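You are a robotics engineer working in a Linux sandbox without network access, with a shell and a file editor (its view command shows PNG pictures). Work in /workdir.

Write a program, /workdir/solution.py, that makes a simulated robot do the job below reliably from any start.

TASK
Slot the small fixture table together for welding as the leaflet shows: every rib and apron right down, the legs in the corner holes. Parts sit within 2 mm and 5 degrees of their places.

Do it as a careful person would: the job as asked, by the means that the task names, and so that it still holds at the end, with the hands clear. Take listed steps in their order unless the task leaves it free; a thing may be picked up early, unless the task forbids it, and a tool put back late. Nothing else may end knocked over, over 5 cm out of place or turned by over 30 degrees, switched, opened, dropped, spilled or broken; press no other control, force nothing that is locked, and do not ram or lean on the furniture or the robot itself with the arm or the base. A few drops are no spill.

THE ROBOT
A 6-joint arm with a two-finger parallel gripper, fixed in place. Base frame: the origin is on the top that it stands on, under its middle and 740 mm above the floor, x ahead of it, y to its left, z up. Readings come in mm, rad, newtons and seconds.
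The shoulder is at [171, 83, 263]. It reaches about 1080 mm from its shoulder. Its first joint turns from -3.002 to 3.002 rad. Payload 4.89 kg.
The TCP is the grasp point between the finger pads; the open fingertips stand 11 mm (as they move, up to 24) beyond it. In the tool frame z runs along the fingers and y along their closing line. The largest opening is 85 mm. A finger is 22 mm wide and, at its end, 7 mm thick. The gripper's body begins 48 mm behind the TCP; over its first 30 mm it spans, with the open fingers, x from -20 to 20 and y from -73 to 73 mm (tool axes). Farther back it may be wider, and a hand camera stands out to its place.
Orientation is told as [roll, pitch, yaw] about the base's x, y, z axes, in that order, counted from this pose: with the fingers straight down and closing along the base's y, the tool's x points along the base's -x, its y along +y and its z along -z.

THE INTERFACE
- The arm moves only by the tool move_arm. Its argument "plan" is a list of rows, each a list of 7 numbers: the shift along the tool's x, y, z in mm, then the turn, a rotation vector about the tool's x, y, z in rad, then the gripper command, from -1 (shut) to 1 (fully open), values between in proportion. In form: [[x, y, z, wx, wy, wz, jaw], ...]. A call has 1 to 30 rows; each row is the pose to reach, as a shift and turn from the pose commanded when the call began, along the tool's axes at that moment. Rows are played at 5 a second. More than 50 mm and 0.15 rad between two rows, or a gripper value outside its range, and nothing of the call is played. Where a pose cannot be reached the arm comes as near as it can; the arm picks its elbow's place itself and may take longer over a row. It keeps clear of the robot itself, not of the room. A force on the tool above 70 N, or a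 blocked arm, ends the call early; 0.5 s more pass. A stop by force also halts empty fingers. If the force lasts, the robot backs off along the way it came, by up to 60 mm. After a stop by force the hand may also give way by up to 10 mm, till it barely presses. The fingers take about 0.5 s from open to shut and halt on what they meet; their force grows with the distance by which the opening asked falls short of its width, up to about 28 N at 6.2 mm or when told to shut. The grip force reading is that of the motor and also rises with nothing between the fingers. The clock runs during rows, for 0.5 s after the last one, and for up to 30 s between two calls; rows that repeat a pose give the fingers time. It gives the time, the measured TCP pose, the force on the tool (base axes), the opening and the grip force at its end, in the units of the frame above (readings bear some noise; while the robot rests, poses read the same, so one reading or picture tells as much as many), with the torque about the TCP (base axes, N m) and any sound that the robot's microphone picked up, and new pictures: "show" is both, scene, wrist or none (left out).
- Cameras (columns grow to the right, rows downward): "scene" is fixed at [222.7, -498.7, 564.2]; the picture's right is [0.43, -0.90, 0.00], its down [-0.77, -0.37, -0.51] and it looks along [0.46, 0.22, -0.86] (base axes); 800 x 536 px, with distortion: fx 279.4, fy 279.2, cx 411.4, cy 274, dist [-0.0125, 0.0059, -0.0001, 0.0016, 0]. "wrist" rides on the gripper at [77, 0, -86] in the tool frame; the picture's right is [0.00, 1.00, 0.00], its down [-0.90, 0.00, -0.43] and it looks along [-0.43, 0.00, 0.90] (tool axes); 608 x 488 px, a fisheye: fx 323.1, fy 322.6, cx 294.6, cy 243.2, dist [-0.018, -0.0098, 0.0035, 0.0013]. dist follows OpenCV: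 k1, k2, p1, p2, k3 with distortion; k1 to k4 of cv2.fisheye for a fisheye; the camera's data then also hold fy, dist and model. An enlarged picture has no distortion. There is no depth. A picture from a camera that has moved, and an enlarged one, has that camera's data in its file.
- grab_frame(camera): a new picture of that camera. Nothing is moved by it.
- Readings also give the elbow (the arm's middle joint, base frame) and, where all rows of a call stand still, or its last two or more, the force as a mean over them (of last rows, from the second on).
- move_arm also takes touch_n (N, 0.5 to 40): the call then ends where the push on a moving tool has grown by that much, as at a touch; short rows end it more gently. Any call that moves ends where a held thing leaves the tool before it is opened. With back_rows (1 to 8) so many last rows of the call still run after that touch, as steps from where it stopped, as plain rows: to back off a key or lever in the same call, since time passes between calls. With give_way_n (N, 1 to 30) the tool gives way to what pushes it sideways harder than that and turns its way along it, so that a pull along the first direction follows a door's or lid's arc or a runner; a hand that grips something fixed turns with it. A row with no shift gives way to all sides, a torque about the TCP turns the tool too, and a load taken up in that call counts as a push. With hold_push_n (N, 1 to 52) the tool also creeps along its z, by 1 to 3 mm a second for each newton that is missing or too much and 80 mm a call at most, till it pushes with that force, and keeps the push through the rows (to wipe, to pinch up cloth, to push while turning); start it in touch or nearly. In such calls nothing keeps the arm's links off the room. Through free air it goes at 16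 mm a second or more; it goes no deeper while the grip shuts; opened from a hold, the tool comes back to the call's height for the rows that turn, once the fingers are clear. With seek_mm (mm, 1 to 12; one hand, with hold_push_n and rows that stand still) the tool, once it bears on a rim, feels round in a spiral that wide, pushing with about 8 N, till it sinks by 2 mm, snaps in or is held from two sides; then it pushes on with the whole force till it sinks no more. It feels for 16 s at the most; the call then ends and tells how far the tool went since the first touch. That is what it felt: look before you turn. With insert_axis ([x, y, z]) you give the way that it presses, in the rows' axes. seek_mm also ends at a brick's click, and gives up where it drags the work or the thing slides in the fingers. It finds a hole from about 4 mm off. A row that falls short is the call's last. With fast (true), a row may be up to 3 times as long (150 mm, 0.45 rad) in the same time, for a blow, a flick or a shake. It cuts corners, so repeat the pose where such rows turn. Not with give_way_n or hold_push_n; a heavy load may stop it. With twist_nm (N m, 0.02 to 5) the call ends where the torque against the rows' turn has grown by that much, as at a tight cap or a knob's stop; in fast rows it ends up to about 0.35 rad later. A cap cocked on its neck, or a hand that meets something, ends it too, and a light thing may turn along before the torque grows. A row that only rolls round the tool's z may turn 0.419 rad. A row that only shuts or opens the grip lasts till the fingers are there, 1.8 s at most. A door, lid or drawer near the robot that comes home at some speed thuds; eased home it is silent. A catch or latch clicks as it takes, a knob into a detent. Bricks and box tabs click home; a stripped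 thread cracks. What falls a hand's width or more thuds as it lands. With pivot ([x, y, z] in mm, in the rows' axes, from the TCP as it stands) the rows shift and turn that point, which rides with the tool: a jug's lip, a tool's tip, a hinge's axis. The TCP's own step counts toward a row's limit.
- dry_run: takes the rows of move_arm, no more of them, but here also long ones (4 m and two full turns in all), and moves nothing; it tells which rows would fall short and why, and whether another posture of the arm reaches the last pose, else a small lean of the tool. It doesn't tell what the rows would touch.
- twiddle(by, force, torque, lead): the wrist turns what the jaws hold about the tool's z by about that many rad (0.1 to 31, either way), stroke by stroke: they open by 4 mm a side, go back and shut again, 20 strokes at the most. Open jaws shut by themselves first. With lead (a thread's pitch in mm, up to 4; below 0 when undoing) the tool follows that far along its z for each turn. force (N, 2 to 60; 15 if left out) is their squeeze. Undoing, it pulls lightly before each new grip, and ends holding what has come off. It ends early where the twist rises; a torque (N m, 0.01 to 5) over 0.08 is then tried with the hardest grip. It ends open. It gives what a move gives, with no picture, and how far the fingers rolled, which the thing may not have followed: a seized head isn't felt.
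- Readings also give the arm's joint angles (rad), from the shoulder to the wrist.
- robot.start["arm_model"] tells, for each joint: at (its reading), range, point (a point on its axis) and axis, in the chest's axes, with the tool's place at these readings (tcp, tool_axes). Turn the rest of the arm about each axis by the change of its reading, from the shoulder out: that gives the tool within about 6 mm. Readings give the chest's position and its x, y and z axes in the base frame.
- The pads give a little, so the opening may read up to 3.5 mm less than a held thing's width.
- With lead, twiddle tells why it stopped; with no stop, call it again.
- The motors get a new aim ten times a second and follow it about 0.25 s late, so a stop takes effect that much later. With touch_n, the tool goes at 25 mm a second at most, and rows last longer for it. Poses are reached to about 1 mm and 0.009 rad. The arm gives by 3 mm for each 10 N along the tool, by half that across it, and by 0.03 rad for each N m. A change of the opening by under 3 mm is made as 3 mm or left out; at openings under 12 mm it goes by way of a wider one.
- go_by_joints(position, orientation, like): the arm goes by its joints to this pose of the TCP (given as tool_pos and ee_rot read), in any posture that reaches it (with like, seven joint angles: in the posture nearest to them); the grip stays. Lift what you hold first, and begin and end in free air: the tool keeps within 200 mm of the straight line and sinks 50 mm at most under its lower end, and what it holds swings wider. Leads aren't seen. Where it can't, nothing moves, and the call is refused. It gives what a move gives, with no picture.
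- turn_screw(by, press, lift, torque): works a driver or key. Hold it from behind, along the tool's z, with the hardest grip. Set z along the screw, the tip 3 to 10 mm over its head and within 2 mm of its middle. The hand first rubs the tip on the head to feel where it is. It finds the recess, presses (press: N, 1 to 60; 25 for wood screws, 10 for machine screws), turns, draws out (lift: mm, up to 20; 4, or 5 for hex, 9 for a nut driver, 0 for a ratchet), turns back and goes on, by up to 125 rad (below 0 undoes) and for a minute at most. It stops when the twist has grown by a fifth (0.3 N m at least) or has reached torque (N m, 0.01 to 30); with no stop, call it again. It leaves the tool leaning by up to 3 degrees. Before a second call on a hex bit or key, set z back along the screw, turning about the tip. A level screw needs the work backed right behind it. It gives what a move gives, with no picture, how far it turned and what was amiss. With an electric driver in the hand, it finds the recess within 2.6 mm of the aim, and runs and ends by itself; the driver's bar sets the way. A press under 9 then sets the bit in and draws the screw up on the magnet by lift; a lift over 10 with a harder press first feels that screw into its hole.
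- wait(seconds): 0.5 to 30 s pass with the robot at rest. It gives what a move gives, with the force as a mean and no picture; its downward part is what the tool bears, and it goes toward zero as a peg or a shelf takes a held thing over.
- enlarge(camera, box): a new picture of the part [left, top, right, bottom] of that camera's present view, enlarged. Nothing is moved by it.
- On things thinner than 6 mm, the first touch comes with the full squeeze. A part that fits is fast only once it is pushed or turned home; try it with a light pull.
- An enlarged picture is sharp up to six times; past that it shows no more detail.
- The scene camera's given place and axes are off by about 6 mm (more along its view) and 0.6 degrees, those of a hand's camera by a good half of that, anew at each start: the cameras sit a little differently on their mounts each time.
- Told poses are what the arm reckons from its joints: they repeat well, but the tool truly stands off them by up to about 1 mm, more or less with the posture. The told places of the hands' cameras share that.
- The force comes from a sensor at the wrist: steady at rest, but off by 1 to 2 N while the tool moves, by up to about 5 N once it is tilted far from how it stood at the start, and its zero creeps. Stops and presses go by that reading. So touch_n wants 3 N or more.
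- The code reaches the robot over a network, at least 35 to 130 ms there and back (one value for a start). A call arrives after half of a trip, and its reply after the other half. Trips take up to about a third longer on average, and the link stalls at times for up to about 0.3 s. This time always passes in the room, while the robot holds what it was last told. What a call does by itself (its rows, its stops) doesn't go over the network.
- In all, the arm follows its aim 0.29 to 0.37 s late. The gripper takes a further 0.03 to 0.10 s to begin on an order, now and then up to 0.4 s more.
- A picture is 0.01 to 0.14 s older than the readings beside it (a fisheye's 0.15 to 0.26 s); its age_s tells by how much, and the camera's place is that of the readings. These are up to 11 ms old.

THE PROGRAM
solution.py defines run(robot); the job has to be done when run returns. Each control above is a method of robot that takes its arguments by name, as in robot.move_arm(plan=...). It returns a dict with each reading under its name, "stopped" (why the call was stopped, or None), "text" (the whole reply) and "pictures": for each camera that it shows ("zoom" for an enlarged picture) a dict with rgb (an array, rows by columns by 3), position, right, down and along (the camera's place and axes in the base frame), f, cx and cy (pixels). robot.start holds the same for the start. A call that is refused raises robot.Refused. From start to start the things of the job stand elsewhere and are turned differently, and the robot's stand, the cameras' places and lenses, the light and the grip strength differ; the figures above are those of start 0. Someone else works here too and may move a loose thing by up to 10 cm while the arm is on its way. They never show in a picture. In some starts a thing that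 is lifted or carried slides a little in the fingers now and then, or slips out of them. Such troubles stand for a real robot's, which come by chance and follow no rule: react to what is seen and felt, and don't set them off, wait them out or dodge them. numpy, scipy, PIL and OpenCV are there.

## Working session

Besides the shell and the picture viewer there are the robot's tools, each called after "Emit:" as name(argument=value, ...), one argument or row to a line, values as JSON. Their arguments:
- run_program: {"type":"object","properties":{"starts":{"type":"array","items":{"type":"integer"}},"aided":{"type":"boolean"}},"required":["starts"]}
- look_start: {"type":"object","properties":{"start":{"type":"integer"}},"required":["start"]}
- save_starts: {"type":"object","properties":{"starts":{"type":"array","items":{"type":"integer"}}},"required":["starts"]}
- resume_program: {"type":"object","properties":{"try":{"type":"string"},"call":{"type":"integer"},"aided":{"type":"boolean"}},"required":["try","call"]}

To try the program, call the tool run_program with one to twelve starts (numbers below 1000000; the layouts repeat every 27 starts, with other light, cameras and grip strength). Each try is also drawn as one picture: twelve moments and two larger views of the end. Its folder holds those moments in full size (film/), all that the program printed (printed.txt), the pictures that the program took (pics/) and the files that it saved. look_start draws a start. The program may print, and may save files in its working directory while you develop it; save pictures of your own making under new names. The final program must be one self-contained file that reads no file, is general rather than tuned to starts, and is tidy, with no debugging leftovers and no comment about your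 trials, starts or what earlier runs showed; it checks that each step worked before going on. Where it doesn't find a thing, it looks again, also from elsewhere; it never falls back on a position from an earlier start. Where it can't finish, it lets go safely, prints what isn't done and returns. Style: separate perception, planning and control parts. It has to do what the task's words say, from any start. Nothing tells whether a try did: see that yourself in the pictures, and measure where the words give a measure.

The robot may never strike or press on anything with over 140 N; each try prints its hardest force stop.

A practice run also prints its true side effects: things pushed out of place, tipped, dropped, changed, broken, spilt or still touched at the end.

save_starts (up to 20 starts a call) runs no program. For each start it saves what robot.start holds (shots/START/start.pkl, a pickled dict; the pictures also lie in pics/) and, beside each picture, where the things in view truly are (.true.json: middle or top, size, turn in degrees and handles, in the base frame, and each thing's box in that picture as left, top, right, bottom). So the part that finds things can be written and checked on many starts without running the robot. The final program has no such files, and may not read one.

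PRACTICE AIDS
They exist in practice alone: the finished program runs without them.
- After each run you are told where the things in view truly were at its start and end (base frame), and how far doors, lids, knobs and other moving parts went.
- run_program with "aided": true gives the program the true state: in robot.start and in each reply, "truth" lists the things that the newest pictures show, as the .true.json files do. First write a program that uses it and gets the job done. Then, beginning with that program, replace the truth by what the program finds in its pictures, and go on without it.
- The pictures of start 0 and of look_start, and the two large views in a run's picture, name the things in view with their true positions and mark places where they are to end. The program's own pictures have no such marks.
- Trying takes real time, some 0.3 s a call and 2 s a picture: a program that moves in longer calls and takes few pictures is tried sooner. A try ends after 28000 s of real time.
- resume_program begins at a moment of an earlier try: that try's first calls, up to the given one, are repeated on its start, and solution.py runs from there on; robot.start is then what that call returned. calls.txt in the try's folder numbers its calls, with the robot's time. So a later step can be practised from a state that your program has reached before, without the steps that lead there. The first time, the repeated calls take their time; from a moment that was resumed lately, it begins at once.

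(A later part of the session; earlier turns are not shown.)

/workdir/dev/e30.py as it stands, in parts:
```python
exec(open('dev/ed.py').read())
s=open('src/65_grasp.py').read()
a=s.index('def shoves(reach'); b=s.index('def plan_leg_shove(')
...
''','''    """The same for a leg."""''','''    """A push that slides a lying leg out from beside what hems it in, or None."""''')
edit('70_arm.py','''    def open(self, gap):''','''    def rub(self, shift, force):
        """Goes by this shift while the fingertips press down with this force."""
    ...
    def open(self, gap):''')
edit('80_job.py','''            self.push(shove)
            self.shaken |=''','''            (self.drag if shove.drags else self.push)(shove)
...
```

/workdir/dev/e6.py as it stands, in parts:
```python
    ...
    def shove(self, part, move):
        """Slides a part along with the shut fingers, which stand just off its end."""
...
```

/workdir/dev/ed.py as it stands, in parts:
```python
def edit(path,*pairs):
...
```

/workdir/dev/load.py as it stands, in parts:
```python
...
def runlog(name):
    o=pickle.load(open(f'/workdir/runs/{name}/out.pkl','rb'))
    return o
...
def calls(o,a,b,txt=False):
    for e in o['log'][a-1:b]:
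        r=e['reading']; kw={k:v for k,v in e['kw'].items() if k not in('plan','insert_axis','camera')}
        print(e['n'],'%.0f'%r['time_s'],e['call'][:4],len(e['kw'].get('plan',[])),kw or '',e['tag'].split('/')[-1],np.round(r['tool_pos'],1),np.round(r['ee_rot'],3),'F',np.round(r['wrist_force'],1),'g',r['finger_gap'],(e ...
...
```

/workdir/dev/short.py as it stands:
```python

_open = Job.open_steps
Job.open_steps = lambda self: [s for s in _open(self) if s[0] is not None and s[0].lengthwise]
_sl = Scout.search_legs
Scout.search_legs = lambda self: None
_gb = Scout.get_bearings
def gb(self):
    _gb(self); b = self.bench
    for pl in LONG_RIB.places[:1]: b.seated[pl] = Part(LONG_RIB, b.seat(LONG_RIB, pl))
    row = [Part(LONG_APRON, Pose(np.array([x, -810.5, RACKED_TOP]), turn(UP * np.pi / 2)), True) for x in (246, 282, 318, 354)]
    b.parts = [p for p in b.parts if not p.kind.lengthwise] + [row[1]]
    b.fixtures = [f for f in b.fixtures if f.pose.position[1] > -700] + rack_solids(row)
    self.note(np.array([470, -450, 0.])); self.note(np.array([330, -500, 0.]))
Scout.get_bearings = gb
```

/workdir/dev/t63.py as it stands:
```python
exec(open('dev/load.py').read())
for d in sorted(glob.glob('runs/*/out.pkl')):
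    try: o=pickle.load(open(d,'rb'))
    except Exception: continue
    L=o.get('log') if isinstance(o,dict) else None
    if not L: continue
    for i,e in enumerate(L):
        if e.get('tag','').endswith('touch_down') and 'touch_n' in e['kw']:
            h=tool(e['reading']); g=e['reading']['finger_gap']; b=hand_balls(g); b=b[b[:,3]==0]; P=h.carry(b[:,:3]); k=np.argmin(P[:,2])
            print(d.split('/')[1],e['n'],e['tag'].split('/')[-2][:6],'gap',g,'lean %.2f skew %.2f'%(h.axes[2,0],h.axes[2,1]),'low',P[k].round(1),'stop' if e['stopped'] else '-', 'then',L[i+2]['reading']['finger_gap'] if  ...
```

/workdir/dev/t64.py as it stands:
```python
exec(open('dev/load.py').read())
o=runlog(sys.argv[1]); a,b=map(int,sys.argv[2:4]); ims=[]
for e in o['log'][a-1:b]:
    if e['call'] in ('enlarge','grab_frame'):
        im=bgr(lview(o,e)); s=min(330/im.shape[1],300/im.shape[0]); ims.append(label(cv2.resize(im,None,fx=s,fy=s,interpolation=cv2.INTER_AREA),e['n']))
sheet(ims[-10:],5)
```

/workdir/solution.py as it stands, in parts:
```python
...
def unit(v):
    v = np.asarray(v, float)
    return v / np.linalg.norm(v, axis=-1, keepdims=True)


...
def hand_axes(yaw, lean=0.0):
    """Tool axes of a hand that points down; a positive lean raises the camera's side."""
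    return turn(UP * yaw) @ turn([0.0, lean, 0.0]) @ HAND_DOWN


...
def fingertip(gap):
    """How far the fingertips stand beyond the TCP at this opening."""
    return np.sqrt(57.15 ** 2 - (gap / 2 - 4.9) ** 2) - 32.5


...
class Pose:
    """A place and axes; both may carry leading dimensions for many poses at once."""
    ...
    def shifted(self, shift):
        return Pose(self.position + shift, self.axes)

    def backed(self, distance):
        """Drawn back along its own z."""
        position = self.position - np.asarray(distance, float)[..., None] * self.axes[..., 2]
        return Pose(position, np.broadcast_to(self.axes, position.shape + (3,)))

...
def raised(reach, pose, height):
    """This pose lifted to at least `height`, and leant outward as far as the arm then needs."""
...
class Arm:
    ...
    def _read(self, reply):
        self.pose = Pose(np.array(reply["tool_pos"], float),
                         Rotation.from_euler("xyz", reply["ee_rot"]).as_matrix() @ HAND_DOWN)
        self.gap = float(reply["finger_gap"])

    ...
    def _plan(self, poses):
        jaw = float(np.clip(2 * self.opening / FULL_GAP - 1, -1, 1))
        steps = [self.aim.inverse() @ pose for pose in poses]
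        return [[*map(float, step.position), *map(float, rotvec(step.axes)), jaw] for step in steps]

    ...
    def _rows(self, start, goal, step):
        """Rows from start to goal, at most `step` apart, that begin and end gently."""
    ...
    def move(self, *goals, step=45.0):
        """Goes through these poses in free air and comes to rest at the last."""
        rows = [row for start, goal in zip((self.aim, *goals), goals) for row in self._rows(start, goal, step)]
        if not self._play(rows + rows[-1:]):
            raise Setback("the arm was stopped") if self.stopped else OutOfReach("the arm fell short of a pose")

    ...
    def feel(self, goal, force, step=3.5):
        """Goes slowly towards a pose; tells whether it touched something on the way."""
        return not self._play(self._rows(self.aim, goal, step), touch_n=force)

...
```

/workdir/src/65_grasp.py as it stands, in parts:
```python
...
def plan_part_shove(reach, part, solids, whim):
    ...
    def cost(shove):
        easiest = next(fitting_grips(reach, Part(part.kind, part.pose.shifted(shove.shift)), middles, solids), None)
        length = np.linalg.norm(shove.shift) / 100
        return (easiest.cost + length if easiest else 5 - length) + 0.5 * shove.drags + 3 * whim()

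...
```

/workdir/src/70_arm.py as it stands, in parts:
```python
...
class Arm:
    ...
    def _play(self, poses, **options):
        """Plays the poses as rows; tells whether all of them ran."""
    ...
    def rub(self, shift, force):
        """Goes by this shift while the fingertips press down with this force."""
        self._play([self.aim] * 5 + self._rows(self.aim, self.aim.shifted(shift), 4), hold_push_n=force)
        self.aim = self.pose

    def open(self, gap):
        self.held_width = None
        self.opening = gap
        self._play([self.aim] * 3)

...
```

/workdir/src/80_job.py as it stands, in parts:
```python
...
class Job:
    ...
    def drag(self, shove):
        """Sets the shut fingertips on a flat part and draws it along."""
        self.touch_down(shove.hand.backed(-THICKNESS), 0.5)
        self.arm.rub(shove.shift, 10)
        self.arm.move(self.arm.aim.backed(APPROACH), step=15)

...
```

```bash
cd /workdir; cp dev/solution_034.py solution.py; awk '$1>55' runs/037_start418/trace.txt | grep -v "choose_edge\|fit_bench_edge\|surest_leg" | cut -c1-150 | head -60; python dev/t63.py | grep 037_
```

```text
  67  1151 find_stray_part (P[ 349.5 -502.2    8. ], 0.81) [3.4s]
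  67  1151 find_stray_part (P[ 495.5 -445.5    1.7], 0.98) [4.3s]
  73  1173 find_stray_part (P[ 495.7 -446.     1.4], 0.87) [3.1s]
  73  1173 find_stray_part (P[ 495.7 -446.1    1.4], 0.96) [3.9s]
  79  1196 find_stray_part (P[ 349.5 -502.2    8.1], 0.83) [3.2s]
  79  1196 plan_seating None [0.6s]
  81  1204 plan_laying None [2.2s]
  81  1204 plan_part_shove Shove(P[ 323.5 -502.3   36.9] [-35.    -0.12  -0.  ]) [0.2s]
  98  1250 find_stray_part (P[ 342.3 -504.4    7.7], 0.90) [3.3s]
 100  1255 fit_seated_part long rib d[ 0.01 -0.08  7.91] r[1. 0. 0.] 0.54 [0.1s]
 110  1280 fit_seated_part long rib d[ 0.09 -0.1  -0.74] r[-1.  3. -1.] 0.78 [0.1s]
 110  1280 plan_seating None [0.6s]
 112  1285 plan_laying None [1.8s]
 112  1285 plan_part_shove Shove(P[ 316.3 -504.5   36.2] [-20.    -0.11  -0.  ]) [0.2s]
 128  1328 find_stray_part (P[ 342.2 -504.4    7.8], 0.82) [3.2s]
 130  1333 fit_seated_part long rib d[ 0.18 -0.13 -0.84] r[-2.  3. -1.] 0.81 [0.1s]
 130  1333 plan_seating None [0.6s]
 132  1338 plan_laying None [1.7s]
 132  1338 plan_part_shove Shove(P[ 316.2 -504.5   36.3] [-20.    -0.08  -0.  ]) [0.1s]
 148  1380 find_stray_part (P[ 342.3 -504.3    7.9], 0.84) [3.4s]
 150  1386 fit_seated_part long rib d[ 0.14 -0.08 -0.68] r[-2.  3. -0.] 0.80 [0.1s]
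 150  1386 plan_seating None [0.6s]
 152  1391 plan_laying None [1.7s]
 152  1391 plan_part_shove Shove(P[ 316.3 -504.4   36.3] [-20.    -0.06  -0.  ]) [0.2s]
 168  1433 find_stray_part (P[ 342.2 -504.3    7.5], 0.84) [3.1s]
 170  1438 fit_seated_part long rib d[ 0.14 -0.09 -0.62] r[-2.  3. -1.] 0.79 [0.1s]
 170  1438 plan_seating None [0.5s]
 172  1443 plan_laying None [1.5s]
 172  1443 plan_part_shove Shove(P[ 316.2 -504.4   36.1] [-20.    -0.05  -0.  ]) [0.1s]
 189  1486 find_stray_part (P[ 342.1 -504.3    7.9], 0.84) [2.8s]
 191  1491 fit_seated_part long rib d[ 0.05 -0.08 -0.69] r[-2.  2. -0.] 0.78 [0.1s]
 191  1491 plan_seating None [0.5s]
 193  1496 plan_laying None [1.6s]
 193  1496 plan_part_shove Shove(P[ 316.1 -504.3   36.5] [-20.    -0.06  -0.  ]) [0.1s]
 210  1539 find_stray_part (P[ 342.2 -504.5    7.6], 0.82) [3.0s]
 212  1544 fit_seated_part long rib d[ 0.09 -0.04 -0.55] r[-1.  3. -0.] 0.81 [0.1s]
 212  1544 plan_seating None [0.5s]
 214  1549 plan_laying None [1.5s]
 214  1549 plan_part_shove Shove(P[ 316.2 -504.6   36.2] [-20.    -0.06  -0.  ]) [0.1s]
 230  1592 find_stray_part (P[ 342.1 -504.4    7.8], 0.84) [3.0s]
 232  1597 fit_seated_part long rib d[ 0.11 -0.1  -0.66] r[-2.  3. -0.] 0.81 [0.1s]
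 232  1597 plan_seating None [0.5s]
 234  1602 plan_laying None [1.6s]
 234  1602 plan_part_shove Shove(P[ 316.1 -504.5   36.3] [-20.    -0.06  -0.  ]) [0.1s]
 250  1644 find_stray_part (P[ 342.1 -504.5    7.6], 0.83) [3.1s]
 252  1649 fit_seated_part long rib d[ 0.1  -0.09 -0.68] r[-2.  3. -0.] 0.79 [0.1s]
 252  1649 plan_seating None [0.6s]
 254  1654 plan_laying None [1.8s]
 254  1654 plan_part_shove Shove(P[ 316.1 -504.5   36.2] [-20.    -0.06  -0.  ]) [0.1s]
 271  1698 find_stray_part (P[ 342.2 -504.4    8.2], 0.83) [3.3s]
 273  1703 fit_seated_part long rib d[ 0.14 -0.09 -0.68] r[-1.  2. -0.] 0.79 [0.1s]
 273  1703 plan_seating None [0.6s]
 275  1708 plan_laying None [2.2s]
 275  1708 plan_part_shove Shove(P[ 316.2 -504.5   36.9] [-20.    -0.07  -0.  ]) [0.2s]
 292  1752 find_stray_part (P[ 342.3 -504.5    7.9], 0.83) [3.5s]
 294  1758 fit_seated_part long rib d[ 0.19 -0.1  -0.78] r[-1.  3. -0.] 0.77 [0.1s]
 294  1758 plan_seating None [0.6s]
 296  1763 plan_laying None [1.9s]
 296  1763 plan_part_shove Shove(P[ 316.3 -504.5   36.5] [-20.    -0.05  -0.  ]) [0.2s]
 313  1807 find_stray_part (P[ 342.2 -504.4    7.6], 0.81) [3.5s]
037_start418 86 drag gap 0.0 lean 0.00 skew 0.00 low [ 316.9 -514.     9.9] stop then 0.0
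037_start418 116 drag gap 0.0 lean 0.01 skew -0.00 low [ 324.  -515.4    9.8] stop then 0.0
037_start418 136 drag gap 0.0 lean -0.00 skew -0.00 low [ 323.  -493.9    9.8] stop then 0.0
037_start418 156 drag gap 0.0 lean 0.00 skew 0.00 low [ 316.8 -516.2    9.9] stop then 0.0
037_start418 177 drag gap 0.0 lean 0.00 skew -0.00 low [ 323.2 -515.6    9.7] stop then 0.0
037_start418 198 drag gap 0.0 lean -0.00 skew 0.00 low [ 316.3 -493.7    9.9] stop then 0.0
037_start418 218 drag gap 0.0 lean 0.00 skew 0.00 low [ 309.4 -516.5    9.7] stop then 0.0
037_start418 238 drag gap 0.0 lean 0.00 skew -0.00 low [ 323.1 -515.7    9.6] stop then 0.0
037_start418 259 drag gap 0.0 lean -0.00 skew 0.00 low [ 316.6 -494.3    9.9] stop then 0.0
037_start418 280 drag gap 0.0 lean 0.00 skew -0.00 low [ 323.  -516.     9.7] stop then 0.0
037_start418 301 drag gap 0.0 lean 0.00 skew 0.00 low [ 316.8 -515.8    9.7] stop then 0.0
037_start418 321 drag gap 0.0 lean -0.00 skew -0.00 low [ 322.6 -493.7    9.8] stop then 0.0
037_start418 342 drag gap 0.0 lean 0.00 skew -0.00 low [ 323.3 -515.3    9.8] stop then 0.0
037_start418 363 drag gap 0.0 lean 0.00 skew -0.00 low [ 323.8 -515.9    9.8] stop then 0.0
037_start418 383 drag gap 0.0 lean 0.00 skew 0.00 low [ 308.7 -515.6    9.7] stop then 0.0
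037_start418 403 drag gap 0.0 lean 0.00 skew 0.00 low [ 309.4 -515.8    9.8] stop then 0.0
037_start418 423 drag gap 0.0 lean 0.00 skew -0.00 low [ 323.7 -516.1    9.7] stop then 0.0
037_start418 443 drag gap 0.0 lean 0.00 skew -0.00 low [ 320.8 -515.8    9.8] stop then 0.0
037_start418 464 drag gap 0.0 lean 0.00 skew -0.00 low [ 320.5 -516.     9.9] stop then 0.0
037_start418 484 drag gap 0.0 lean -0.00 skew -0.00 low [ 320.8 -494.4    9.7] stop then 0.0
```

```bash
cd /workdir; cat > dev/t62.py <<'E'
exec(open('dev/load.py').read())
o=runlog('037_start418'); calls(o,86,90); calls(o,116,120)
for n in (88,118): print(o['log'][n-1]['text'][-420:])
E
python dev/t62.py | cut -c1-330; python dev/t64.py 037_start418 75 128
```

```text
86 1221 move 6 {'touch_n': 3.5} touch_down [ 323.8 -503.1   34.4] [ 0.003  0.004 -1.566] F [ 0.4 -0.3  0.1] g 0.0 stopped in row 6: the force on the tool changed by  
87 1222 move 2  touch_down [ 323.8 -503.1   34.4] [ 0.003  0.004 -1.566] F [ 0.2 -0.6  0.1] g 0.0   
88 1227 move 19 {'hold_push_n': 10} drag [ 290.2 -503.1   30.2] [ 0.009 -0.002 -1.572] F [ 6.8  1.8 10.4] g 0.0   
89 1229 move 6  drag [ 288.7 -503.1   71.5] [ 0.003 -0.002 -1.571] F [-0.1  0.  -0.7] g 0.0   
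90 1234 move 23  look_from [ 466.  -828.3  283.5] [-0.006  0.428  3.016] F [-1.2 -1.   1.2] g 0.0   
116 1300 move 6 {'touch_n': 3.5} touch_down [ 317.  -504.6   34.4] [-0.005  0.007 -1.56 ] F [ 0.4 -0.3  0.3] g 0.0 stopped in row 5: the force on the tool changed by  
117 1301 move 2  touch_down [ 317.  -504.6   34.4] [-0.005  0.007 -1.56 ] F [ 0.6 -0.2  0.2] g 0.0   
118 1305 move 13 {'hold_push_n': 10} drag [ 296.5 -504.1   30.3] [-0.004  0.007 -1.56 ] F [ 1.3  0.4 -0.3] g 0.0   
119 1306 move 6  drag [ 296.6 -504.4   75. ] [-0.005  0.007 -1.56 ] F [ 0.4 -0.2 -0.8] g 0.0   
120 1312 move 23  look_from [ 464.9 -828.2  290.1] [0.003 0.438 3.011] F [-0.5 -1.6  1.4] g 0.0   
 [0.009, -0.002, -1.572]
wrist_force: [6.8, 1.8, 10.4]
torque: [0.06, -0.04, -0.05]
finger_gap: 0.0
finger_force: 25.0
joint angles: [-1.389, 0.606, 0.0, 2.019, 2.628, 1.564, 0.182]
elbow: [109.8, -237.0, 613.1]
joints allow a turn about the tool's z of: [2.793, -3.142]
chest position: [0.0, -0.1, 263.0]
chest axes: [[1.0, 0.0, 0.0001], [0.0, 1.0, -0.0002], [-0.0001, 0.0002, 1.0]]
stops so far: 1, the hardest at 70 N
504.1, 30.3]
ee_rot: [-0.004, 0.007, -1.56]
wrist_force: [1.3, 0.4, -0.3]
torque: [0.06, 0.13, 0.0]
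finger_gap: 0.0
finger_force: 27.6
joint angles: [-1.374, 0.611, 0.0, 2.0, 2.602, 1.574, 0.187]
elbow: [115.1, -238.2, 610.8]
joints allow a turn about the tool's z of: [2.793, -3.142]
chest position: [0.0, -0.1, 263.0]
chest axes: [[1.0, 0.0, 0.0], [0.0, 1.0, 0.0], [0.0, 0.0, 1.0]]
stops so far: 1, the hardest at 70 N
```

View /workdir/dev/a.png

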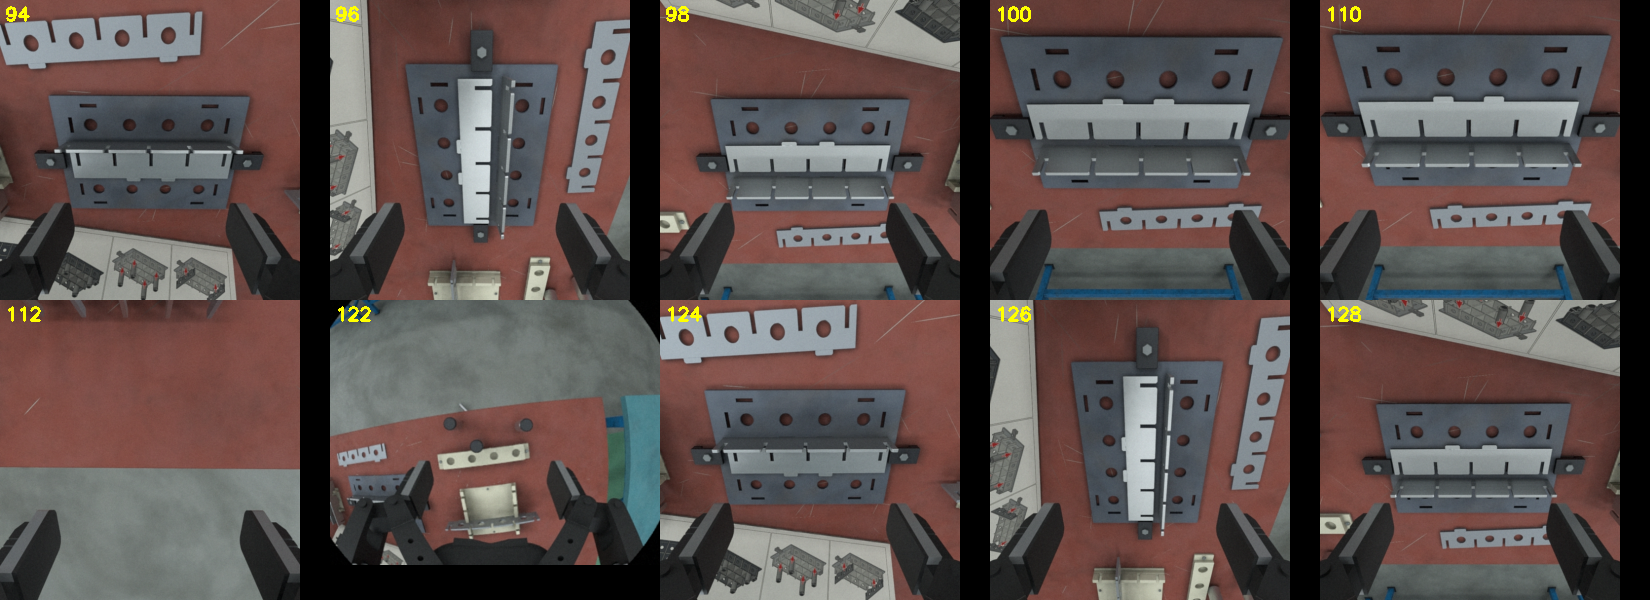

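```bash
cd /workdir; cat > dev/exp.py <<'E'

def run(robot):
    arm = Arm(robot)
    def truth():
        r = robot.grab_frame(camera='wrist'); return [t for t in r['truth'] if t['name'].startswith('long') and t['centre'][2] < 12]
    arm.move(raised(arm.reach, arm.aim, 300)); arm.open(0.0)
    for name, force, shift, q in (('long rib', 20, -14, 0), ('long rib', 35, -14, 0), ('long rib', 48, -14, 0), ('long apron', 10, 14, 0), ('long apron', 25, -14, 0)):
        arm.move(Pose(np.array([400, -520, 220.]), hand_axes(-np.pi / 2)))
        t = [t for t in truth() if t['name'] == name][0]; c = np.array(t['centre'])
        p = Pose(c + [4, 0, 2 + fingertip(0)], hand_axes(-np.pi / 2 + q * np.pi / 2))
        arm.move(p.backed(60)); arm.move(p.backed(6), step=12); arm.feel(p.backed(-3), 3.5, step=1.5)
        r = robot.move_arm(plan=arm._plan([arm.aim] * 6), hold_push_n=force); arm._read(r); arm.aim = arm.pose
        a = r['tool_pos'], r['wrist_force']
        r = robot.move_arm(plan=arm._plan(arm._rows(arm.aim, arm.aim.shifted(np.array([shift, 0, 0.])), 2)), hold_push_n=force); arm._read(r); arm.aim = arm.pose
        arm.move(arm.aim.backed(60), step=12)
        arm.move(Pose(np.array([400, -520, 220.]), hand_axes(-np.pi / 2)))
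        print(name, force, c, a, r['tool_pos'], r['wrist_force'], [(t['centre'], t['yaw']) for t in truth() if t['name'] == name])
E
cat src/*.py dev/exp.py > solution.py
```

```text
(no output)
```

Emit:
resume_program(
  try="035_start418",
  call=361,
  aided=true,
)

```text
start 418: the program ran to its end; ended at 1063 s after 52 calls; force stops 0; side effects: table leg on the floor; picture: runs/038_start418/film.png
truly, at the start (base frame, mm): long rib middle [354.0, -810.0, 27.0], turned 90.0 degrees; long apron middle [318.0, -810.0, 27.0], turned 90.0 degrees; long apron middle [282.0, -810.0, 27.0], turned 90.0 degrees; long rib middle [246.0, -810.0, 27.0], turned 90.0 degrees; cross rib middle [330.0, -282.0, 27.0], turned -180.0 degrees; end apron middle [330.0, -246.0, 27.0], turned -180.0 degrees; cross rib middle [330.0, -210.0, 27.0], turned -180.0 degrees; cross rib middle [330.0, -174.0, 27.0], turned -180.0 degrees; end apron middle [330.0, -138.0, 27.0], turned -180.0 degrees; table leg middle [499.0, -902.0, 41.0], turned -30.0 degrees; table leg middle [521.0, -760.0, 41.0], turned 168.0 degrees; table leg middle [472.0, -805.0, 41.0], turned -79.0 degrees; table leg middle [384.0, -660.0, 41.0], turned -81.0 degrees; fixture table leaflet middle [96.0, -424.0, 133.0], turned 79.0 degrees
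truly, at the end (base frame, mm): long rib middle [358.0, -500.0, 23.0], turned 90.0 degrees; long apron middle [474.0, -448.0, 2.0], turned 93.0 degrees; long apron middle [282.0, -810.0, 27.0], turned 90.0 degrees; long rib middle [308.0, -505.0, 8.0], turned 90.0 degrees; cross rib middle [330.0, -282.0, 27.0], turned -180.0 degrees; end apron middle [330.0, -246.0, 27.0], turned -180.0 degrees; cross rib middle [330.0, -210.0, 27.0], turned -180.0 degrees; cross rib middle [330.0, -174.0, 27.0], turned -180.0 degrees; end apron middle [330.0, -138.0, 27.0], turned -180.0 degrees; table leg middle [499.0, -902.0, 41.0], turned -30.0 degrees; table leg middle [521.0, -760.0, 41.0], turned 168.0 degrees; table leg middle [472.0, -805.0, 41.0], turned -79.0 degrees; table leg middle [664.0, -685.0, -727.0], turned 127.0 degrees; fixture table leaflet middle [96.0, -424.0, 133.0], turned 79.0 degrees
long rib 20 [ 327. -501.    8.] ([331.0, -500.2, 34.3], [-2.4, 6.2, 20.6]) [320.0, -501.9, 34.2] [5.2, 2.8, 20.4] [([318.0, -503.0, 8.0], 90.0)]
long rib 35 [ 318. -503.    8.] ([322.2, -503.5, 34.2], [-2.9, 10.4, 33.7]) [310.5, -505.4, 34.1] [6.4, 2.5, 32.9] [([308.0, -505.0, 8.0], 90.0)]
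long rib 48 [ 308. -505.    8.] ([312.2, -505.6, 34.1], [-4.4, 14.9, 49.6]) [307.4, -506.9, 34.0] [26.7, 7.1, 46.9] [([308.0, -505.0, 8.0], 90.0)]
long apron 10 [ 473. -446.    2.] ([477.7, -446.6, 28.3], [-1.6, 2.7, 10.3]) [490.7, -448.1, 28.2] [-4.3, -0.7, 8.3] [([486.0, -447.0, 2.0], 93.0)]
long apron 25 [ 486. -447.    2.] ([490.9, -445.6, 28.2], [-4.4, 7.0, 25.0]) [481.8, -448.1, 28.0] [10.5, -0.7, 24.8] [([474.0, -448.0, 2.0], 93.0)]
```

```bash
cd /workdir; cp dev/solution_034.py solution.py
```

```text
(no output)
```

```bash
cd /workdir; cat > dev/e31.py <<'E'
exec(open('dev/ed.py').read())
edit('80_job.py','self.arm.rub(shove.shift, 10)','self.arm.rub(shove.shift + 4 * unit(shove.shift), 27)')
edit('70_arm.py','self._rows(self.aim, self.aim.shifted(shift), 4), hold_push_n','self._rows(self.aim, self.aim.shifted(shift), 3.8), hold_push_n')
E
python dev/e31.py; echo "MOST_TRIES = 6" >> dev/short.py; cat src/*.py dev/main.py dev/short.py > solution.py; python - <<'E'
import numpy as np
for L in (24,39,59):
    for c in range(1,60):
        s=np.arange(c+1)/c; 
        if np.diff(L*(s-0.09*np.sin(2*np.pi*s))).max()<=3.8: print(L,c+5); break
E
```

```text
24 15
39 21
59 30
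```

Emit:
resume_program(
  try="035_start418",
  call=361,
)

```text
start 418: the program ran to its end; ended at 1556 s after 212 calls; force stops 4, the hardest at 70 N; side effects: table leg on the floor; picture: runs/039_start418/film.png
truly, at the start (base frame, mm): long rib middle [354.0, -810.0, 27.0], turned 90.0 degrees; long apron middle [318.0, -810.0, 27.0], turned 90.0 degrees; long apron middle [282.0, -810.0, 27.0], turned 90.0 degrees; long rib middle [246.0, -810.0, 27.0], turned 90.0 degrees; cross rib middle [330.0, -282.0, 27.0], turned -180.0 degrees; end apron middle [330.0, -246.0, 27.0], turned -180.0 degrees; cross rib middle [330.0, -210.0, 27.0], turned -180.0 degrees; cross rib middle [330.0, -174.0, 27.0], turned -180.0 degrees; end apron middle [330.0, -138.0, 27.0], turned -180.0 degrees; table leg middle [499.0, -902.0, 41.0], turned -30.0 degrees; table leg middle [521.0, -760.0, 41.0], turned 168.0 degrees; table leg middle [472.0, -805.0, 41.0], turned -79.0 degrees; table leg middle [384.0, -660.0, 41.0], turned -81.0 degrees; fixture table leaflet middle [96.0, -424.0, 133.0], turned 79.0 degrees
truly, at the end (base frame, mm): long rib middle [355.0, -500.0, 23.0], turned 90.0 degrees; long apron middle [473.0, -446.0, 2.0], turned 93.0 degrees; long apron middle [282.0, -810.0, 27.0], turned 90.0 degrees; long rib middle [309.0, -505.0, 8.0], turned 91.0 degrees; cross rib middle [330.0, -282.0, 27.0], turned -180.0 degrees; end apron middle [330.0, -246.0, 27.0], turned -180.0 degrees; cross rib middle [330.0, -210.0, 27.0], turned -180.0 degrees; cross rib middle [330.0, -174.0, 27.0], turned -180.0 degrees; end apron middle [330.0, -138.0, 27.0], turned -180.0 degrees; table leg middle [499.0, -902.0, 41.0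], turned -30.0 degrees; table leg middle [521.0, -760.0, 41.0], turned 168.0 degrees; table leg middle [472.0, -805.0, 41.0], turned -79.0 degrees; fixture table leaflet middle [96.0, -424.0, 133.0], turned 79.0 degrees
Setback: the fingers did not close on the thing.
Not done: long rib at (0, 25), long apron at (0, -75), long apron at (0, 75).
```

```bash
cd /workdir; cp dev/solution_034.py solution.py; awk '$1>55' runs/039_start418/trace.txt | grep -v "choose_edge\|fit_bench_edge\|surest_leg\|plan_seating None" | cut -c1-130 | head -50
```

```text
  77  1187 find_stray_part (P[ 495.7 -445.7    1.1], 0.86) [3.2s]
  77  1187 find_stray_part (P[ 495.7 -445.7    1. ], 0.99) [4.2s]
  83  1209 find_stray_part (P[ 495.5 -445.9    1.5], 0.77) [2.7s]
  83  1209 find_stray_part (P[ 495.5 -445.9    1.6], 0.87) [3.6s]
  89  1230 find_stray_part (P[ 349.5 -502.4    8.2], 0.85) [3.4s]
  91  1241 plan_laying None [1.9s]
  91  1241 plan_part_shove Shove(P[ 323.6 -502.5   36.8] [-35.    -0.14  -0.  ]) [0.2s]
  97  1260 STOP advance_part/shove_part/drag stopped in row 10: the force on the tool passed its limit at 70 N (the readings are f
 107  1283 find_stray_part (P[ 347.2 -504.2    7.4], 0.85) [3.4s]
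 109  1288 fit_seated_part long rib d[-0.3  -0.04  8.  ] r[ 1.  4. -0.] 0.51 [0.1s]
 118  1312 fit_seated_part long rib d[ 0.32 -0.12 -0.57] r[-4.  7.  1.] 0.94 [0.1s]
 120  1317 plan_laying None [1.8s]
 120  1317 plan_part_shove Shove(P[ 321.2 -504.3   35.9] [-20.    -0.05   0.  ]) [0.2s]
 127  1337 STOP advance_part/shove_part/drag stopped in row 9: the force on the tool passed its limit at 70 N (the readings are fr
 137  1360 find_stray_part (P[ 346.1 -504.3    7.9], 0.81) [3.3s]
 139  1366 fit_seated_part long rib d[ 0.29 -0.11 -0.41] r[-2.  7.  1.] 0.92 [0.1s]
 141  1371 plan_laying None [1.8s]
 141  1371 plan_part_shove Shove(P[ 320.1 -504.5   36.4] [-20.    -0.16  -0.  ]) [0.2s]
 148  1391 STOP advance_part/shove_part/drag stopped in row 10: the force on the tool passed its limit at 70 N (the readings are f
 158  1414 find_stray_part (P[ 344.1 -506.     7.8], 0.78) [3.5s]
 160  1420 fit_seated_part long rib d[ 0.34 -0.18 -0.74] r[-2.  8.  0.] 0.78 [0.1s]
 162  1424 plan_laying None [1.7s]
 162  1424 plan_part_shove Shove(P[ 318.1 -506.2   36.3] [-20.    -0.16  -0.  ]) [0.1s]
 178  1468 find_stray_part (P[ 331.  -505.7    7.6], 0.90) [3.3s]
 180  1473 fit_seated_part long rib d[ 0.32 -0.18 -0.63] r[-1.  7.  1.] 0.80 [0.1s]
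 182  1478 plan_laying Move(cost 0.24 w46 P[ 563.5 -190.6    2. ]) [0.7s]
 188  1494 STOP advance_part/lay_on_edge/take_part stopped in row 1: the force on the tool passed its limit at 70 N (the readings 
 189  1496 SETBACK the fingers did not close on the thing [ 306.9 -494.8   34.3]
 199  1521 find_stray_part (P[ 334.6 -505.4    7.5], 0.90) [3.2s]
 201  1527 fit_seated_part long rib d[ 0.33 -0.18 -0.49] r[-1.  7.  1.] 0.78 [0.1s]
 203  1532 plan_laying None [1.7s]
 203  1532 plan_part_shove Shove(P[ 308.6 -506.1   36.2] [-19.99  -0.52   0.  ]) [0.1s]
 212  1556 END
```

```bash
cd /workdir; cat > dev/t62.py <<'E'
exec(open('dev/load.py').read())
o=runlog('039_start418'); calls(o,95,98); calls(o,126,127); calls(o,167,169); calls(o,185,189)
for n in (97,188): print(o['log'][n-1]['text'][-330:])
E
python dev/t62.py | cut -c1-330
```

```text
95 1256 move 6 {'touch_n': 3.5} touch_down [ 323.9 -502.2   34.3] [ 0.002  0.002 -1.569] F [ 0.2 -0.2 -0.1] g 0.0 stopped in row 5: the force on the tool changed by  
96 1257 move 2  touch_down [ 323.9 -502.2   34.3] [ 0.002  0.002 -1.569] F [ 0.1 -0.1  0.1] g 0.0   
97 1260 move 21 {'hold_push_n': 27} drag [ 322.1 -503.3   34.4] [ 0.006 -0.003 -1.571] F [ 0.  -0.2  0.4] g 0.0 stopped in row 10: the force on the tool passed it  
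98 1262 move 6  drag [ 322.  -502.7   79.1] [ 0.007 -0.004 -1.571] F [ 0.3 -0.1 -1. ] g 0.0   
126 1335 move 2  touch_down [ 321.9 -504.1   34.3] [ 0.007 -0.002 -1.567] F [ 0.1 -0.5  0.5] g 0.0   
127 1337 move 15 {'hold_push_n': 27} drag [ 320.1 -504.3   34.4] [ 0.009 -0.005 -1.567] F [-0.7 -1.4  2.5] g 0.0 stopped in row 9: the force on the tool passed its  
167 1441 move 2  touch_down [ 318.8 -506.2   34.3] [ 0.    -0.005 -1.56 ] F [0.3 0.  0.1] g 0.0   
168 1444 move 15 {'hold_push_n': 27} drag [ 300.2 -507.1   34.3] [ 0.016 -0.005 -1.558] F [15.3  3.1 25.7] g 0.0   
169 1446 move 6  drag [ 294.8 -505.5   67.8] [ 0.    -0.005 -1.56 ] F [ 0.2 -0.4 -1. ] g 0.0   
185 1489 move 19 {'touch_n': 5} reach_for [ 308.2 -495.    31.9] [-0.004  0.005 -1.527] F [-0.2 -0.6 -0.1] g 58.4   
186 1492 move 9 {'touch_n': 3.5} touch_down [ 308.2 -495.3   26.9] [-0.002  0.005 -1.527] F [-0.1 -0.1  0.2] g 58.4 stopped in row 8: the force on the tool changed by  
187 1493 move 2  touch_down [ 307.4 -494.6   29.6] [-0.004  0.005 -1.527] F [ 0.1 -0.3 -0.5] g 58.4   
188 1494 move 4  take_part [ 306.9 -494.9   34.2] [ 0.     0.003 -1.528] F [-0.8  0.5  2.1] g 22.8 stopped in row 1: the force on the tool passed its  
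189 1496 move 3  take_part [ 306.9 -494.8   34.3] [ 0.     0.005 -1.528] F [-0.2 -0.2 -0.3] g 57.6   
about the tool's z of: [2.793, -3.142]
chest position: [0.0, -0.1, 263.0]
chest axes: [[1.0, -0.0001, 0.0], [0.0001, 1.0, 0.0], [0.0, 0.0, 1.0]]
stops so far: 2, the hardest at 70 N
stopped in row 10: the force on the tool passed its limit at 70 N (the readings are from after the stop); the commanded pose is now the measured one
 a turn about the tool's z of: [2.793, -3.142]
chest position: [0.0, -0.1, 263.0]
chest axes: [[1.0, 0.0, 0.0], [0.0, 1.0, 0.0], [0.0, 0.0, 1.0]]
stops so far: 5, the hardest at 70 N
stopped in row 1: the force on the tool passed its limit at 70 N (the readings are from after the stop); the commanded pose is now the measured one
```

```bash
cd /workdir; cat > dev/e32.py <<'E'
exec(open('dev/ed.py').read())
edit('80_job.py','self.arm.rub(shove.shift + 4 * unit(shove.shift), 27)','self.arm.rub(shove.shift + 6 * unit(shove.shift), 18)')
edit('70_arm.py','''        self._play([self.aim] * 5 + self._rows(self.aim, self.aim.shifted(shift), 3.8), hold_push_n=force)
        self.aim = self.pose
''','''        for way in (0 * shift, shift / 2, shift / 2):
            ran = self._play(self._rows(self.aim, self.aim.shifted(way), 2), hold_push_n=force)
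            self.aim = self.pose
            if not ran:
                break
''')
edit('65_grasp.py','0.5 * shove.drags','1.5 * shove.drags')
E
python dev/e32.py; cat src/*.py dev/main.py dev/short.py > solution.py
```

```text
(no output)
```

Emit:
resume_program(
  try="035_start418",
  call=361,
)

```text
start 418: the program ran to its end; ended at 2146 s after 408 calls; force stops 0; side effects: table leg on the floor; picture: runs/040_start418/film.png
truly, at the start (base frame, mm): long rib middle [354.0, -810.0, 27.0], turned 90.0 degrees; long apron middle [318.0, -810.0, 27.0], turned 90.0 degrees; long apron middle [282.0, -810.0, 27.0], turned 90.0 degrees; long rib middle [246.0, -810.0, 27.0], turned 90.0 degrees; cross rib middle [330.0, -282.0, 27.0], turned -180.0 degrees; end apron middle [330.0, -246.0, 27.0], turned -180.0 degrees; cross rib middle [330.0, -210.0, 27.0], turned -180.0 degrees; cross rib middle [330.0, -174.0, 27.0], turned -180.0 degrees; end apron middle [330.0, -138.0, 27.0], turned -180.0 degrees; table leg middle [499.0, -902.0, 41.0], turned -30.0 degrees; table leg middle [521.0, -760.0, 41.0], turned 168.0 degrees; table leg middle [472.0, -805.0, 41.0], turned -79.0 degrees; table leg middle [384.0, -660.0, 41.0], turned -81.0 degrees; fixture table leaflet middle [96.0, -424.0, 133.0], turned 79.0 degrees
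truly, at the end (base frame, mm): long rib middle [355.0, -500.0, 23.0], turned 90.0 degrees; long apron middle [274.0, -450.0, 8.0], turned -101.0 degrees; long apron middle [405.0, -500.0, 23.0], turned 90.0 degrees; long rib middle [305.0, -500.0, 23.0], turned -90.0 degrees; cross rib middle [330.0, -282.0, 27.0], turned -180.0 degrees; end apron middle [330.0, -246.0, 27.0], turned -180.0 degrees; cross rib middle [330.0, -210.0, 27.0], turned -180.0 degrees; cross rib middle [330.0, -174.0, 27.0], turned -180.0 degrees; end apron middle [330.0, -138.0, 27.0], turned -180.0 degrees; table leg middle [499.0, -902.0, 41.0], turned -30.0 degrees; table leg middle [521.0, -760.0, 41.0], turned 168.0 degrees; table leg middle [472.0, -805.0, 41.0], turned -79.0 degrees; fixture table leaflet middle [96.0, -424.0, 133.0], turned 79.0 degrees
Setback: the held thing slipped in or out of the fingers.
Setback: the held thing slipped in or out of the fingers.
Setback: the long apron is not in the hand as it was grasped.
Setback: the held thing slipped in or out of the fingers.
Setback: the held thing slipped in or out of the fingers.
Setback: a stray thing does not slide.
Setback: a stray thing does not slide.
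Not done: long apron at (0, 75).
```

```bash
cd /workdir; cp dev/solution_034.py solution.py; awk '$1>80' runs/040_start418/trace.txt | grep -v "choose_edge\|fit_bench_edge\|surest_leg\|plan_seating None\|fit_seated" | cut -c1-130 | head -40
```

```text
  81  1204 plan_laying None [1.8s]
  81  1204 plan_part_shove Shove(P[ 323.4 -502.3   37.2] [-35.    -0.05  -0.  ]) [0.2s]
 100  1253 find_stray_part (P[ 327.  -506.     7.6], 0.90) [2.9s]
 113  1286 plan_laying Move(cost 0.00 w40 P[ 563.6 -189.2    2. ]) [0.5s]
 120  1304 SETBACK the held thing slipped in or out of the fingers [ 308.  -506.3   34.4]
 131  1332 find_stray_part (P[ 322.  -506.2    7.7], 0.92) [2.8s]
 135  1342 plan_laying Move(cost 0.00 w40 P[ 562.6 -189.1    2. ]) [0.6s]
 144  1364 STOP advance_part/lay_on_edge stopped in row 4: the held thing left the tool; the commanded pose is now the measured on
 144  1364 SETBACK the held thing slipped in or out of the fingers [ 307.8 -497.4   92.2]
 155  1392 find_stray_part (P[ 312.5 -506.3    7.7], 0.94) [2.8s]
 159  1401 plan_laying Move(cost 0.00 w40 P[ 563.5 -189.1    2. ]) [0.5s]
 179  1459 find_stray_part (P[ 561.9 -188.6    1.5], 0.86) [2.7s]
 181  1466 plan_seating Move(cost 0.55 w4 P[ 304.7 -501.3   46. ]) [0.1s]
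 190  1498 fit_held_part long rib d[ 2.38 -0.53  0.02] r[-0.  3. -2.] 0.94 [0.4s]
 192  1502 lower -0.64 [0.0s]
 199  1516 plan_seating Move(cost 0.00 w4 P[ 404.7 -501.3   46. ]) [0.0s]
 201  1523 fit_racked_part long apron d[-0.51 -0.13  0.55] r[-0.  1.  1.] 0.98 [0.1s]
 208  1543 fit_held_part long apron d[0.08 0.27 0.01] r[-0. -3. -1.] 0.98 [0.4s]
 211  1553 SEEK advance_part/seat_part/slot_in/lower stopped in row 4: it sank and bears again, or is held from two sides; the com
 211  1553 lower -0.35 [0.0s]
 222  1584 plan_laying Move(cost 0.50 w40 P[ 563.6 -213.2    2. ]) [0.5s]
 242  1640 find_stray_part (P[ 563.1 -213.4    1.5], 0.90) [4.6s]
 242  1640 plan_seating Move(cost 0.46 w4 P[ 254.7 -501.4   46. ]) [0.1s]
 251  1675 fit_held_part long apron d[  1.29  -0.87 -16.82] r[-0.  1. -2.] 0.49 [0.4s]
 251  1675 SETBACK the long apron is not in the hand as it was grasped [ 255.  -505.5   90.1]
 263  1708 find_stray_part (P[ 217.2 -508.2    1.7], 0.99) [3.9s]
 273  1737 plan_laying Move(cost 2.75 w40 P[ 523.8 -213.2    2. ]) [1.4s]
 281  1761 STOP advance_part/lay_on_edge stopped in row 11: the held thing left the tool; the commanded pose is now the measured o
 281  1761 SETBACK the held thing slipped in or out of the fingers [ 329.5 -530.3   93.2]
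 292  1788 find_stray_part (P[ 256.1 -451.     7.7], 0.82) [3.9s]
 298  1806 find_stray_part (P[ 256.1 -451.2    7.4], 0.95) [3.7s]
 320  1870 plan_laying Move(cost 2.64 w40 P[ 563.8 -213.2    2. ]) [0.8s]
 327  1892 STOP advance_part/lay_on_edge stopped in row 11: the held thing left the tool; the commanded pose is now the measured o
 327  1892 SETBACK the held thing slipped in or out of the fingers [ 309.4 -346.5   91.6]
 338  1922 find_stray_part (P[ 247.  -437.4    7.5], 0.91) [3.9s]
 344  1942 find_stray_part (P[ 247.  -437.2    7.9], 0.84) [3.8s]
 364  2001 plan_part_shove Shove(P[ 306.3 -330.1   34.3] [-23.64 -76.43   0.  ]) [4.5s]
 370  2023 SETBACK a stray thing does not slide [ 301.2 -347.1   73.7]
 381  2052 find_stray_part (P[ 247.3 -443.6    8. ], 0.90) [4.2s]
 387  2070 find_stray_part (P[ 247.4 -443.3    7.9], 0.83) [4.2s]
```

```bash
cd /workdir; cat > dev/t62.py <<'E'
exec(open('dev/load.py').read())
o=runlog('040_start418'); calls(o,116,121); calls(o,138,144); calls(o,162,166); calls(o,244,251)
E
python dev/t62.py | cut -c1-150; python dev/t63.py | grep 040_; python dev/t64.py 040_start418 238 263
```

```text
116 1298 move 19 {'touch_n': 5} reach_for [ 307.2 -506.1   32.6] [-0.01   0.    -1.572] F [ 0.3 -0.1  0.2] g 58.4   
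117 1300 move 10 {'touch_n': 3.5} touch_down [ 307.3 -505.8   26.8] [-0.01   0.    -1.572] F [0.7 0.  0. ] g 58.4 stopped in row 8: the force on the t
118 1301 move 2  touch_down [ 307.2 -505.9   30. ] [-0.01   0.    -1.572] F [ 0.9 -0.3 -0.6] g 58.4   
119 1303 move 4  take_part [ 307.4 -506.    30.2] [-0.01   0.    -1.572] F [ 0.6 -0.3 -0.3] g 40.0   
120 1304 move 12 {'touch_n': 20} take_part [ 308.  -506.3   34.4] [-0.005 -0.004 -1.573] F [2.7 0.2 8.8] g 0.0 stopped in row 3: the force on the tool
121 1306 move 3  let_go [ 307.8 -506.3   34.9] [-0.007 -0.003 -1.575] F [-0.6 -0.4  0.8] g 12.0   
138 1350 move 2  reach_for [ 301.3 -506.2   73.9] [-0.002  0.002 -1.555] F [ 0.1  0.  -0.8] g 58.4   
139 1354 move 19 {'touch_n': 5} reach_for [ 301.6 -506.4   32.4] [-0.003  0.002 -1.555] F [ 0.4  0.1 -0.4] g 58.4   
140 1357 move 10 {'touch_n': 3.5} touch_down [ 301.4 -506.4   25.7] [-0.002  0.002 -1.555] F [0.2 0.  0.2] g 58.4 stopped in row 9: the force on the t
141 1358 move 2  touch_down [ 301.7 -506.2   28.9] [-0.003  0.002 -1.555] F [ 0.2 -0.5 -0.3] g 58.4   
142 1360 move 4  take_part [ 301.8 -505.9   29.1] [ 0.     0.002 -1.555] F [ 0.5 -1.2 -0.6] g 40.0   
143 1363 move 12 {'touch_n': 20} take_part [ 301.4 -505.7   53.4] [-0.002  0.002 -1.555] F [-0.1 -0.1 -3.4] g 40.0   
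144 1364 move 26  lay_on_edge [ 307.8 -497.4   92.2] [ 0.    -0.003 -1.555] F [ 0.2 -0.4 -0.3] g 0.0 stopped in row 4: the held thing left the tool; t
162 1413 move 19 {'touch_n': 5} reach_for [ 293.  -506.8   32.8] [-0.011  0.003 -1.545] F [-0.1 -0.4 -0.5] g 58.4   
163 1415 move 10 {'touch_n': 3.5} touch_down [ 293.  -506.8   26. ] [-0.011  0.003 -1.545] F [-0.2 -0.4  0.4] g 58.4 stopped in row 10: the force on t
164 1416 move 2  touch_down [ 292.8 -506.7   28.9] [-0.011  0.003 -1.545] F [-0.1 -0.8 -0.8] g 58.4   
165 1418 move 4  take_part [ 292.3 -506.8   29. ] [-0.007 -0.003 -1.545] F [-0.7 -0.3 -0.5] g 40.0   
166 1421 move 12 {'touch_n': 20} take_part [ 292.4 -506.2   53.8] [-0.009 -0.003 -1.545] F [-0.1 -0.1 -3.8] g 40.0   
244 1653 move 4  take_part [ 601.8 -205.1    0.9] [1.578 0.003 1.737] F [ 1.8  5.9 -2.6] g 17.2   
245 1654 move 2  reach_for [ 601.9 -205.1    1. ] [1.578 0.003 1.737] F [ 1.9  5.7 -2.6] g 17.2   
246 1658 move 12 {'touch_n': 5} reach_for [ 575.8 -209.2    1.8] [1.578 0.003 1.737] F [ 3.7  6.8 -3.2] g 17.2   
247 1659 move 4  take_part [ 576.5 -209.7    2.2] [1.578 0.002 1.737] F [ 3.8  5.8 -0.5] g 4.0   
248 1662 move 12 {'touch_n': 20} take_part [ 576.2 -209.5   26.1] [1.574 0.005 1.737] F [ 1.9  6.2 -6.3] g 4.0   
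249 1669 move 30  slot_in [ 410.1 -362.4  146.6] [0.04  0.754 0.044] F [ 2.3  3.3 -6. ] g 4.0   
250 1675 move 26  slot_in [ 255.  -505.5   90.1] [-0.003  0.168 -1.571] F [ 0.4  0.  -3.2] g 4.0   
251 1675 enla 0 {'box': [175, 0, 415, 320]} slot_in [ 255.  -505.5   90.1] [-0.003  0.168 -1.571] F [ 0.4  0.  -3.2] g 4.0   
040_start418 86 drag gap 0.0 lean 0.00 skew 0.00 low [ 316.9 -513.9    9.6] stop then 0.0
040_start418 117 take_p gap 58.4 lean -0.00 skew -0.01 low [ 343.3 -516.8    7.2] stop then 40.0
040_start418 140 take_p gap 58.4 lean 0.00 skew -0.00 low [ 337.7 -516.8    6.4] stop then 40.0
040_start418 163 take_p gap 58.4 lean 0.00 skew -0.01 low [ 329.3 -516.8    6.3] stop then 40.0
040_start418 226 take_p gap 58.4 lean -0.00 skew 0.00 low [ 503.  -409.3    0.4] stop then 40.0
040_start418 277 take_p gap 58.4 lean 0.47 skew 0.11 low [ 201.3 -618.7    0.4] stop then 40.0
040_start418 324 take_p gap 58.0 lean 0.48 skew 0.01 low [ 238.6 -352.9    3.5] - then 40.0
040_start418 368 push gap 0.0 lean -0.30 skew 0.00 low [ 312.7 -335.     4.6] - then 0.0
040_start418 403 push gap 0.0 lean -0.30 skew -0.00 low [ 296.7 -334.9    5.3] - then 0.0
```

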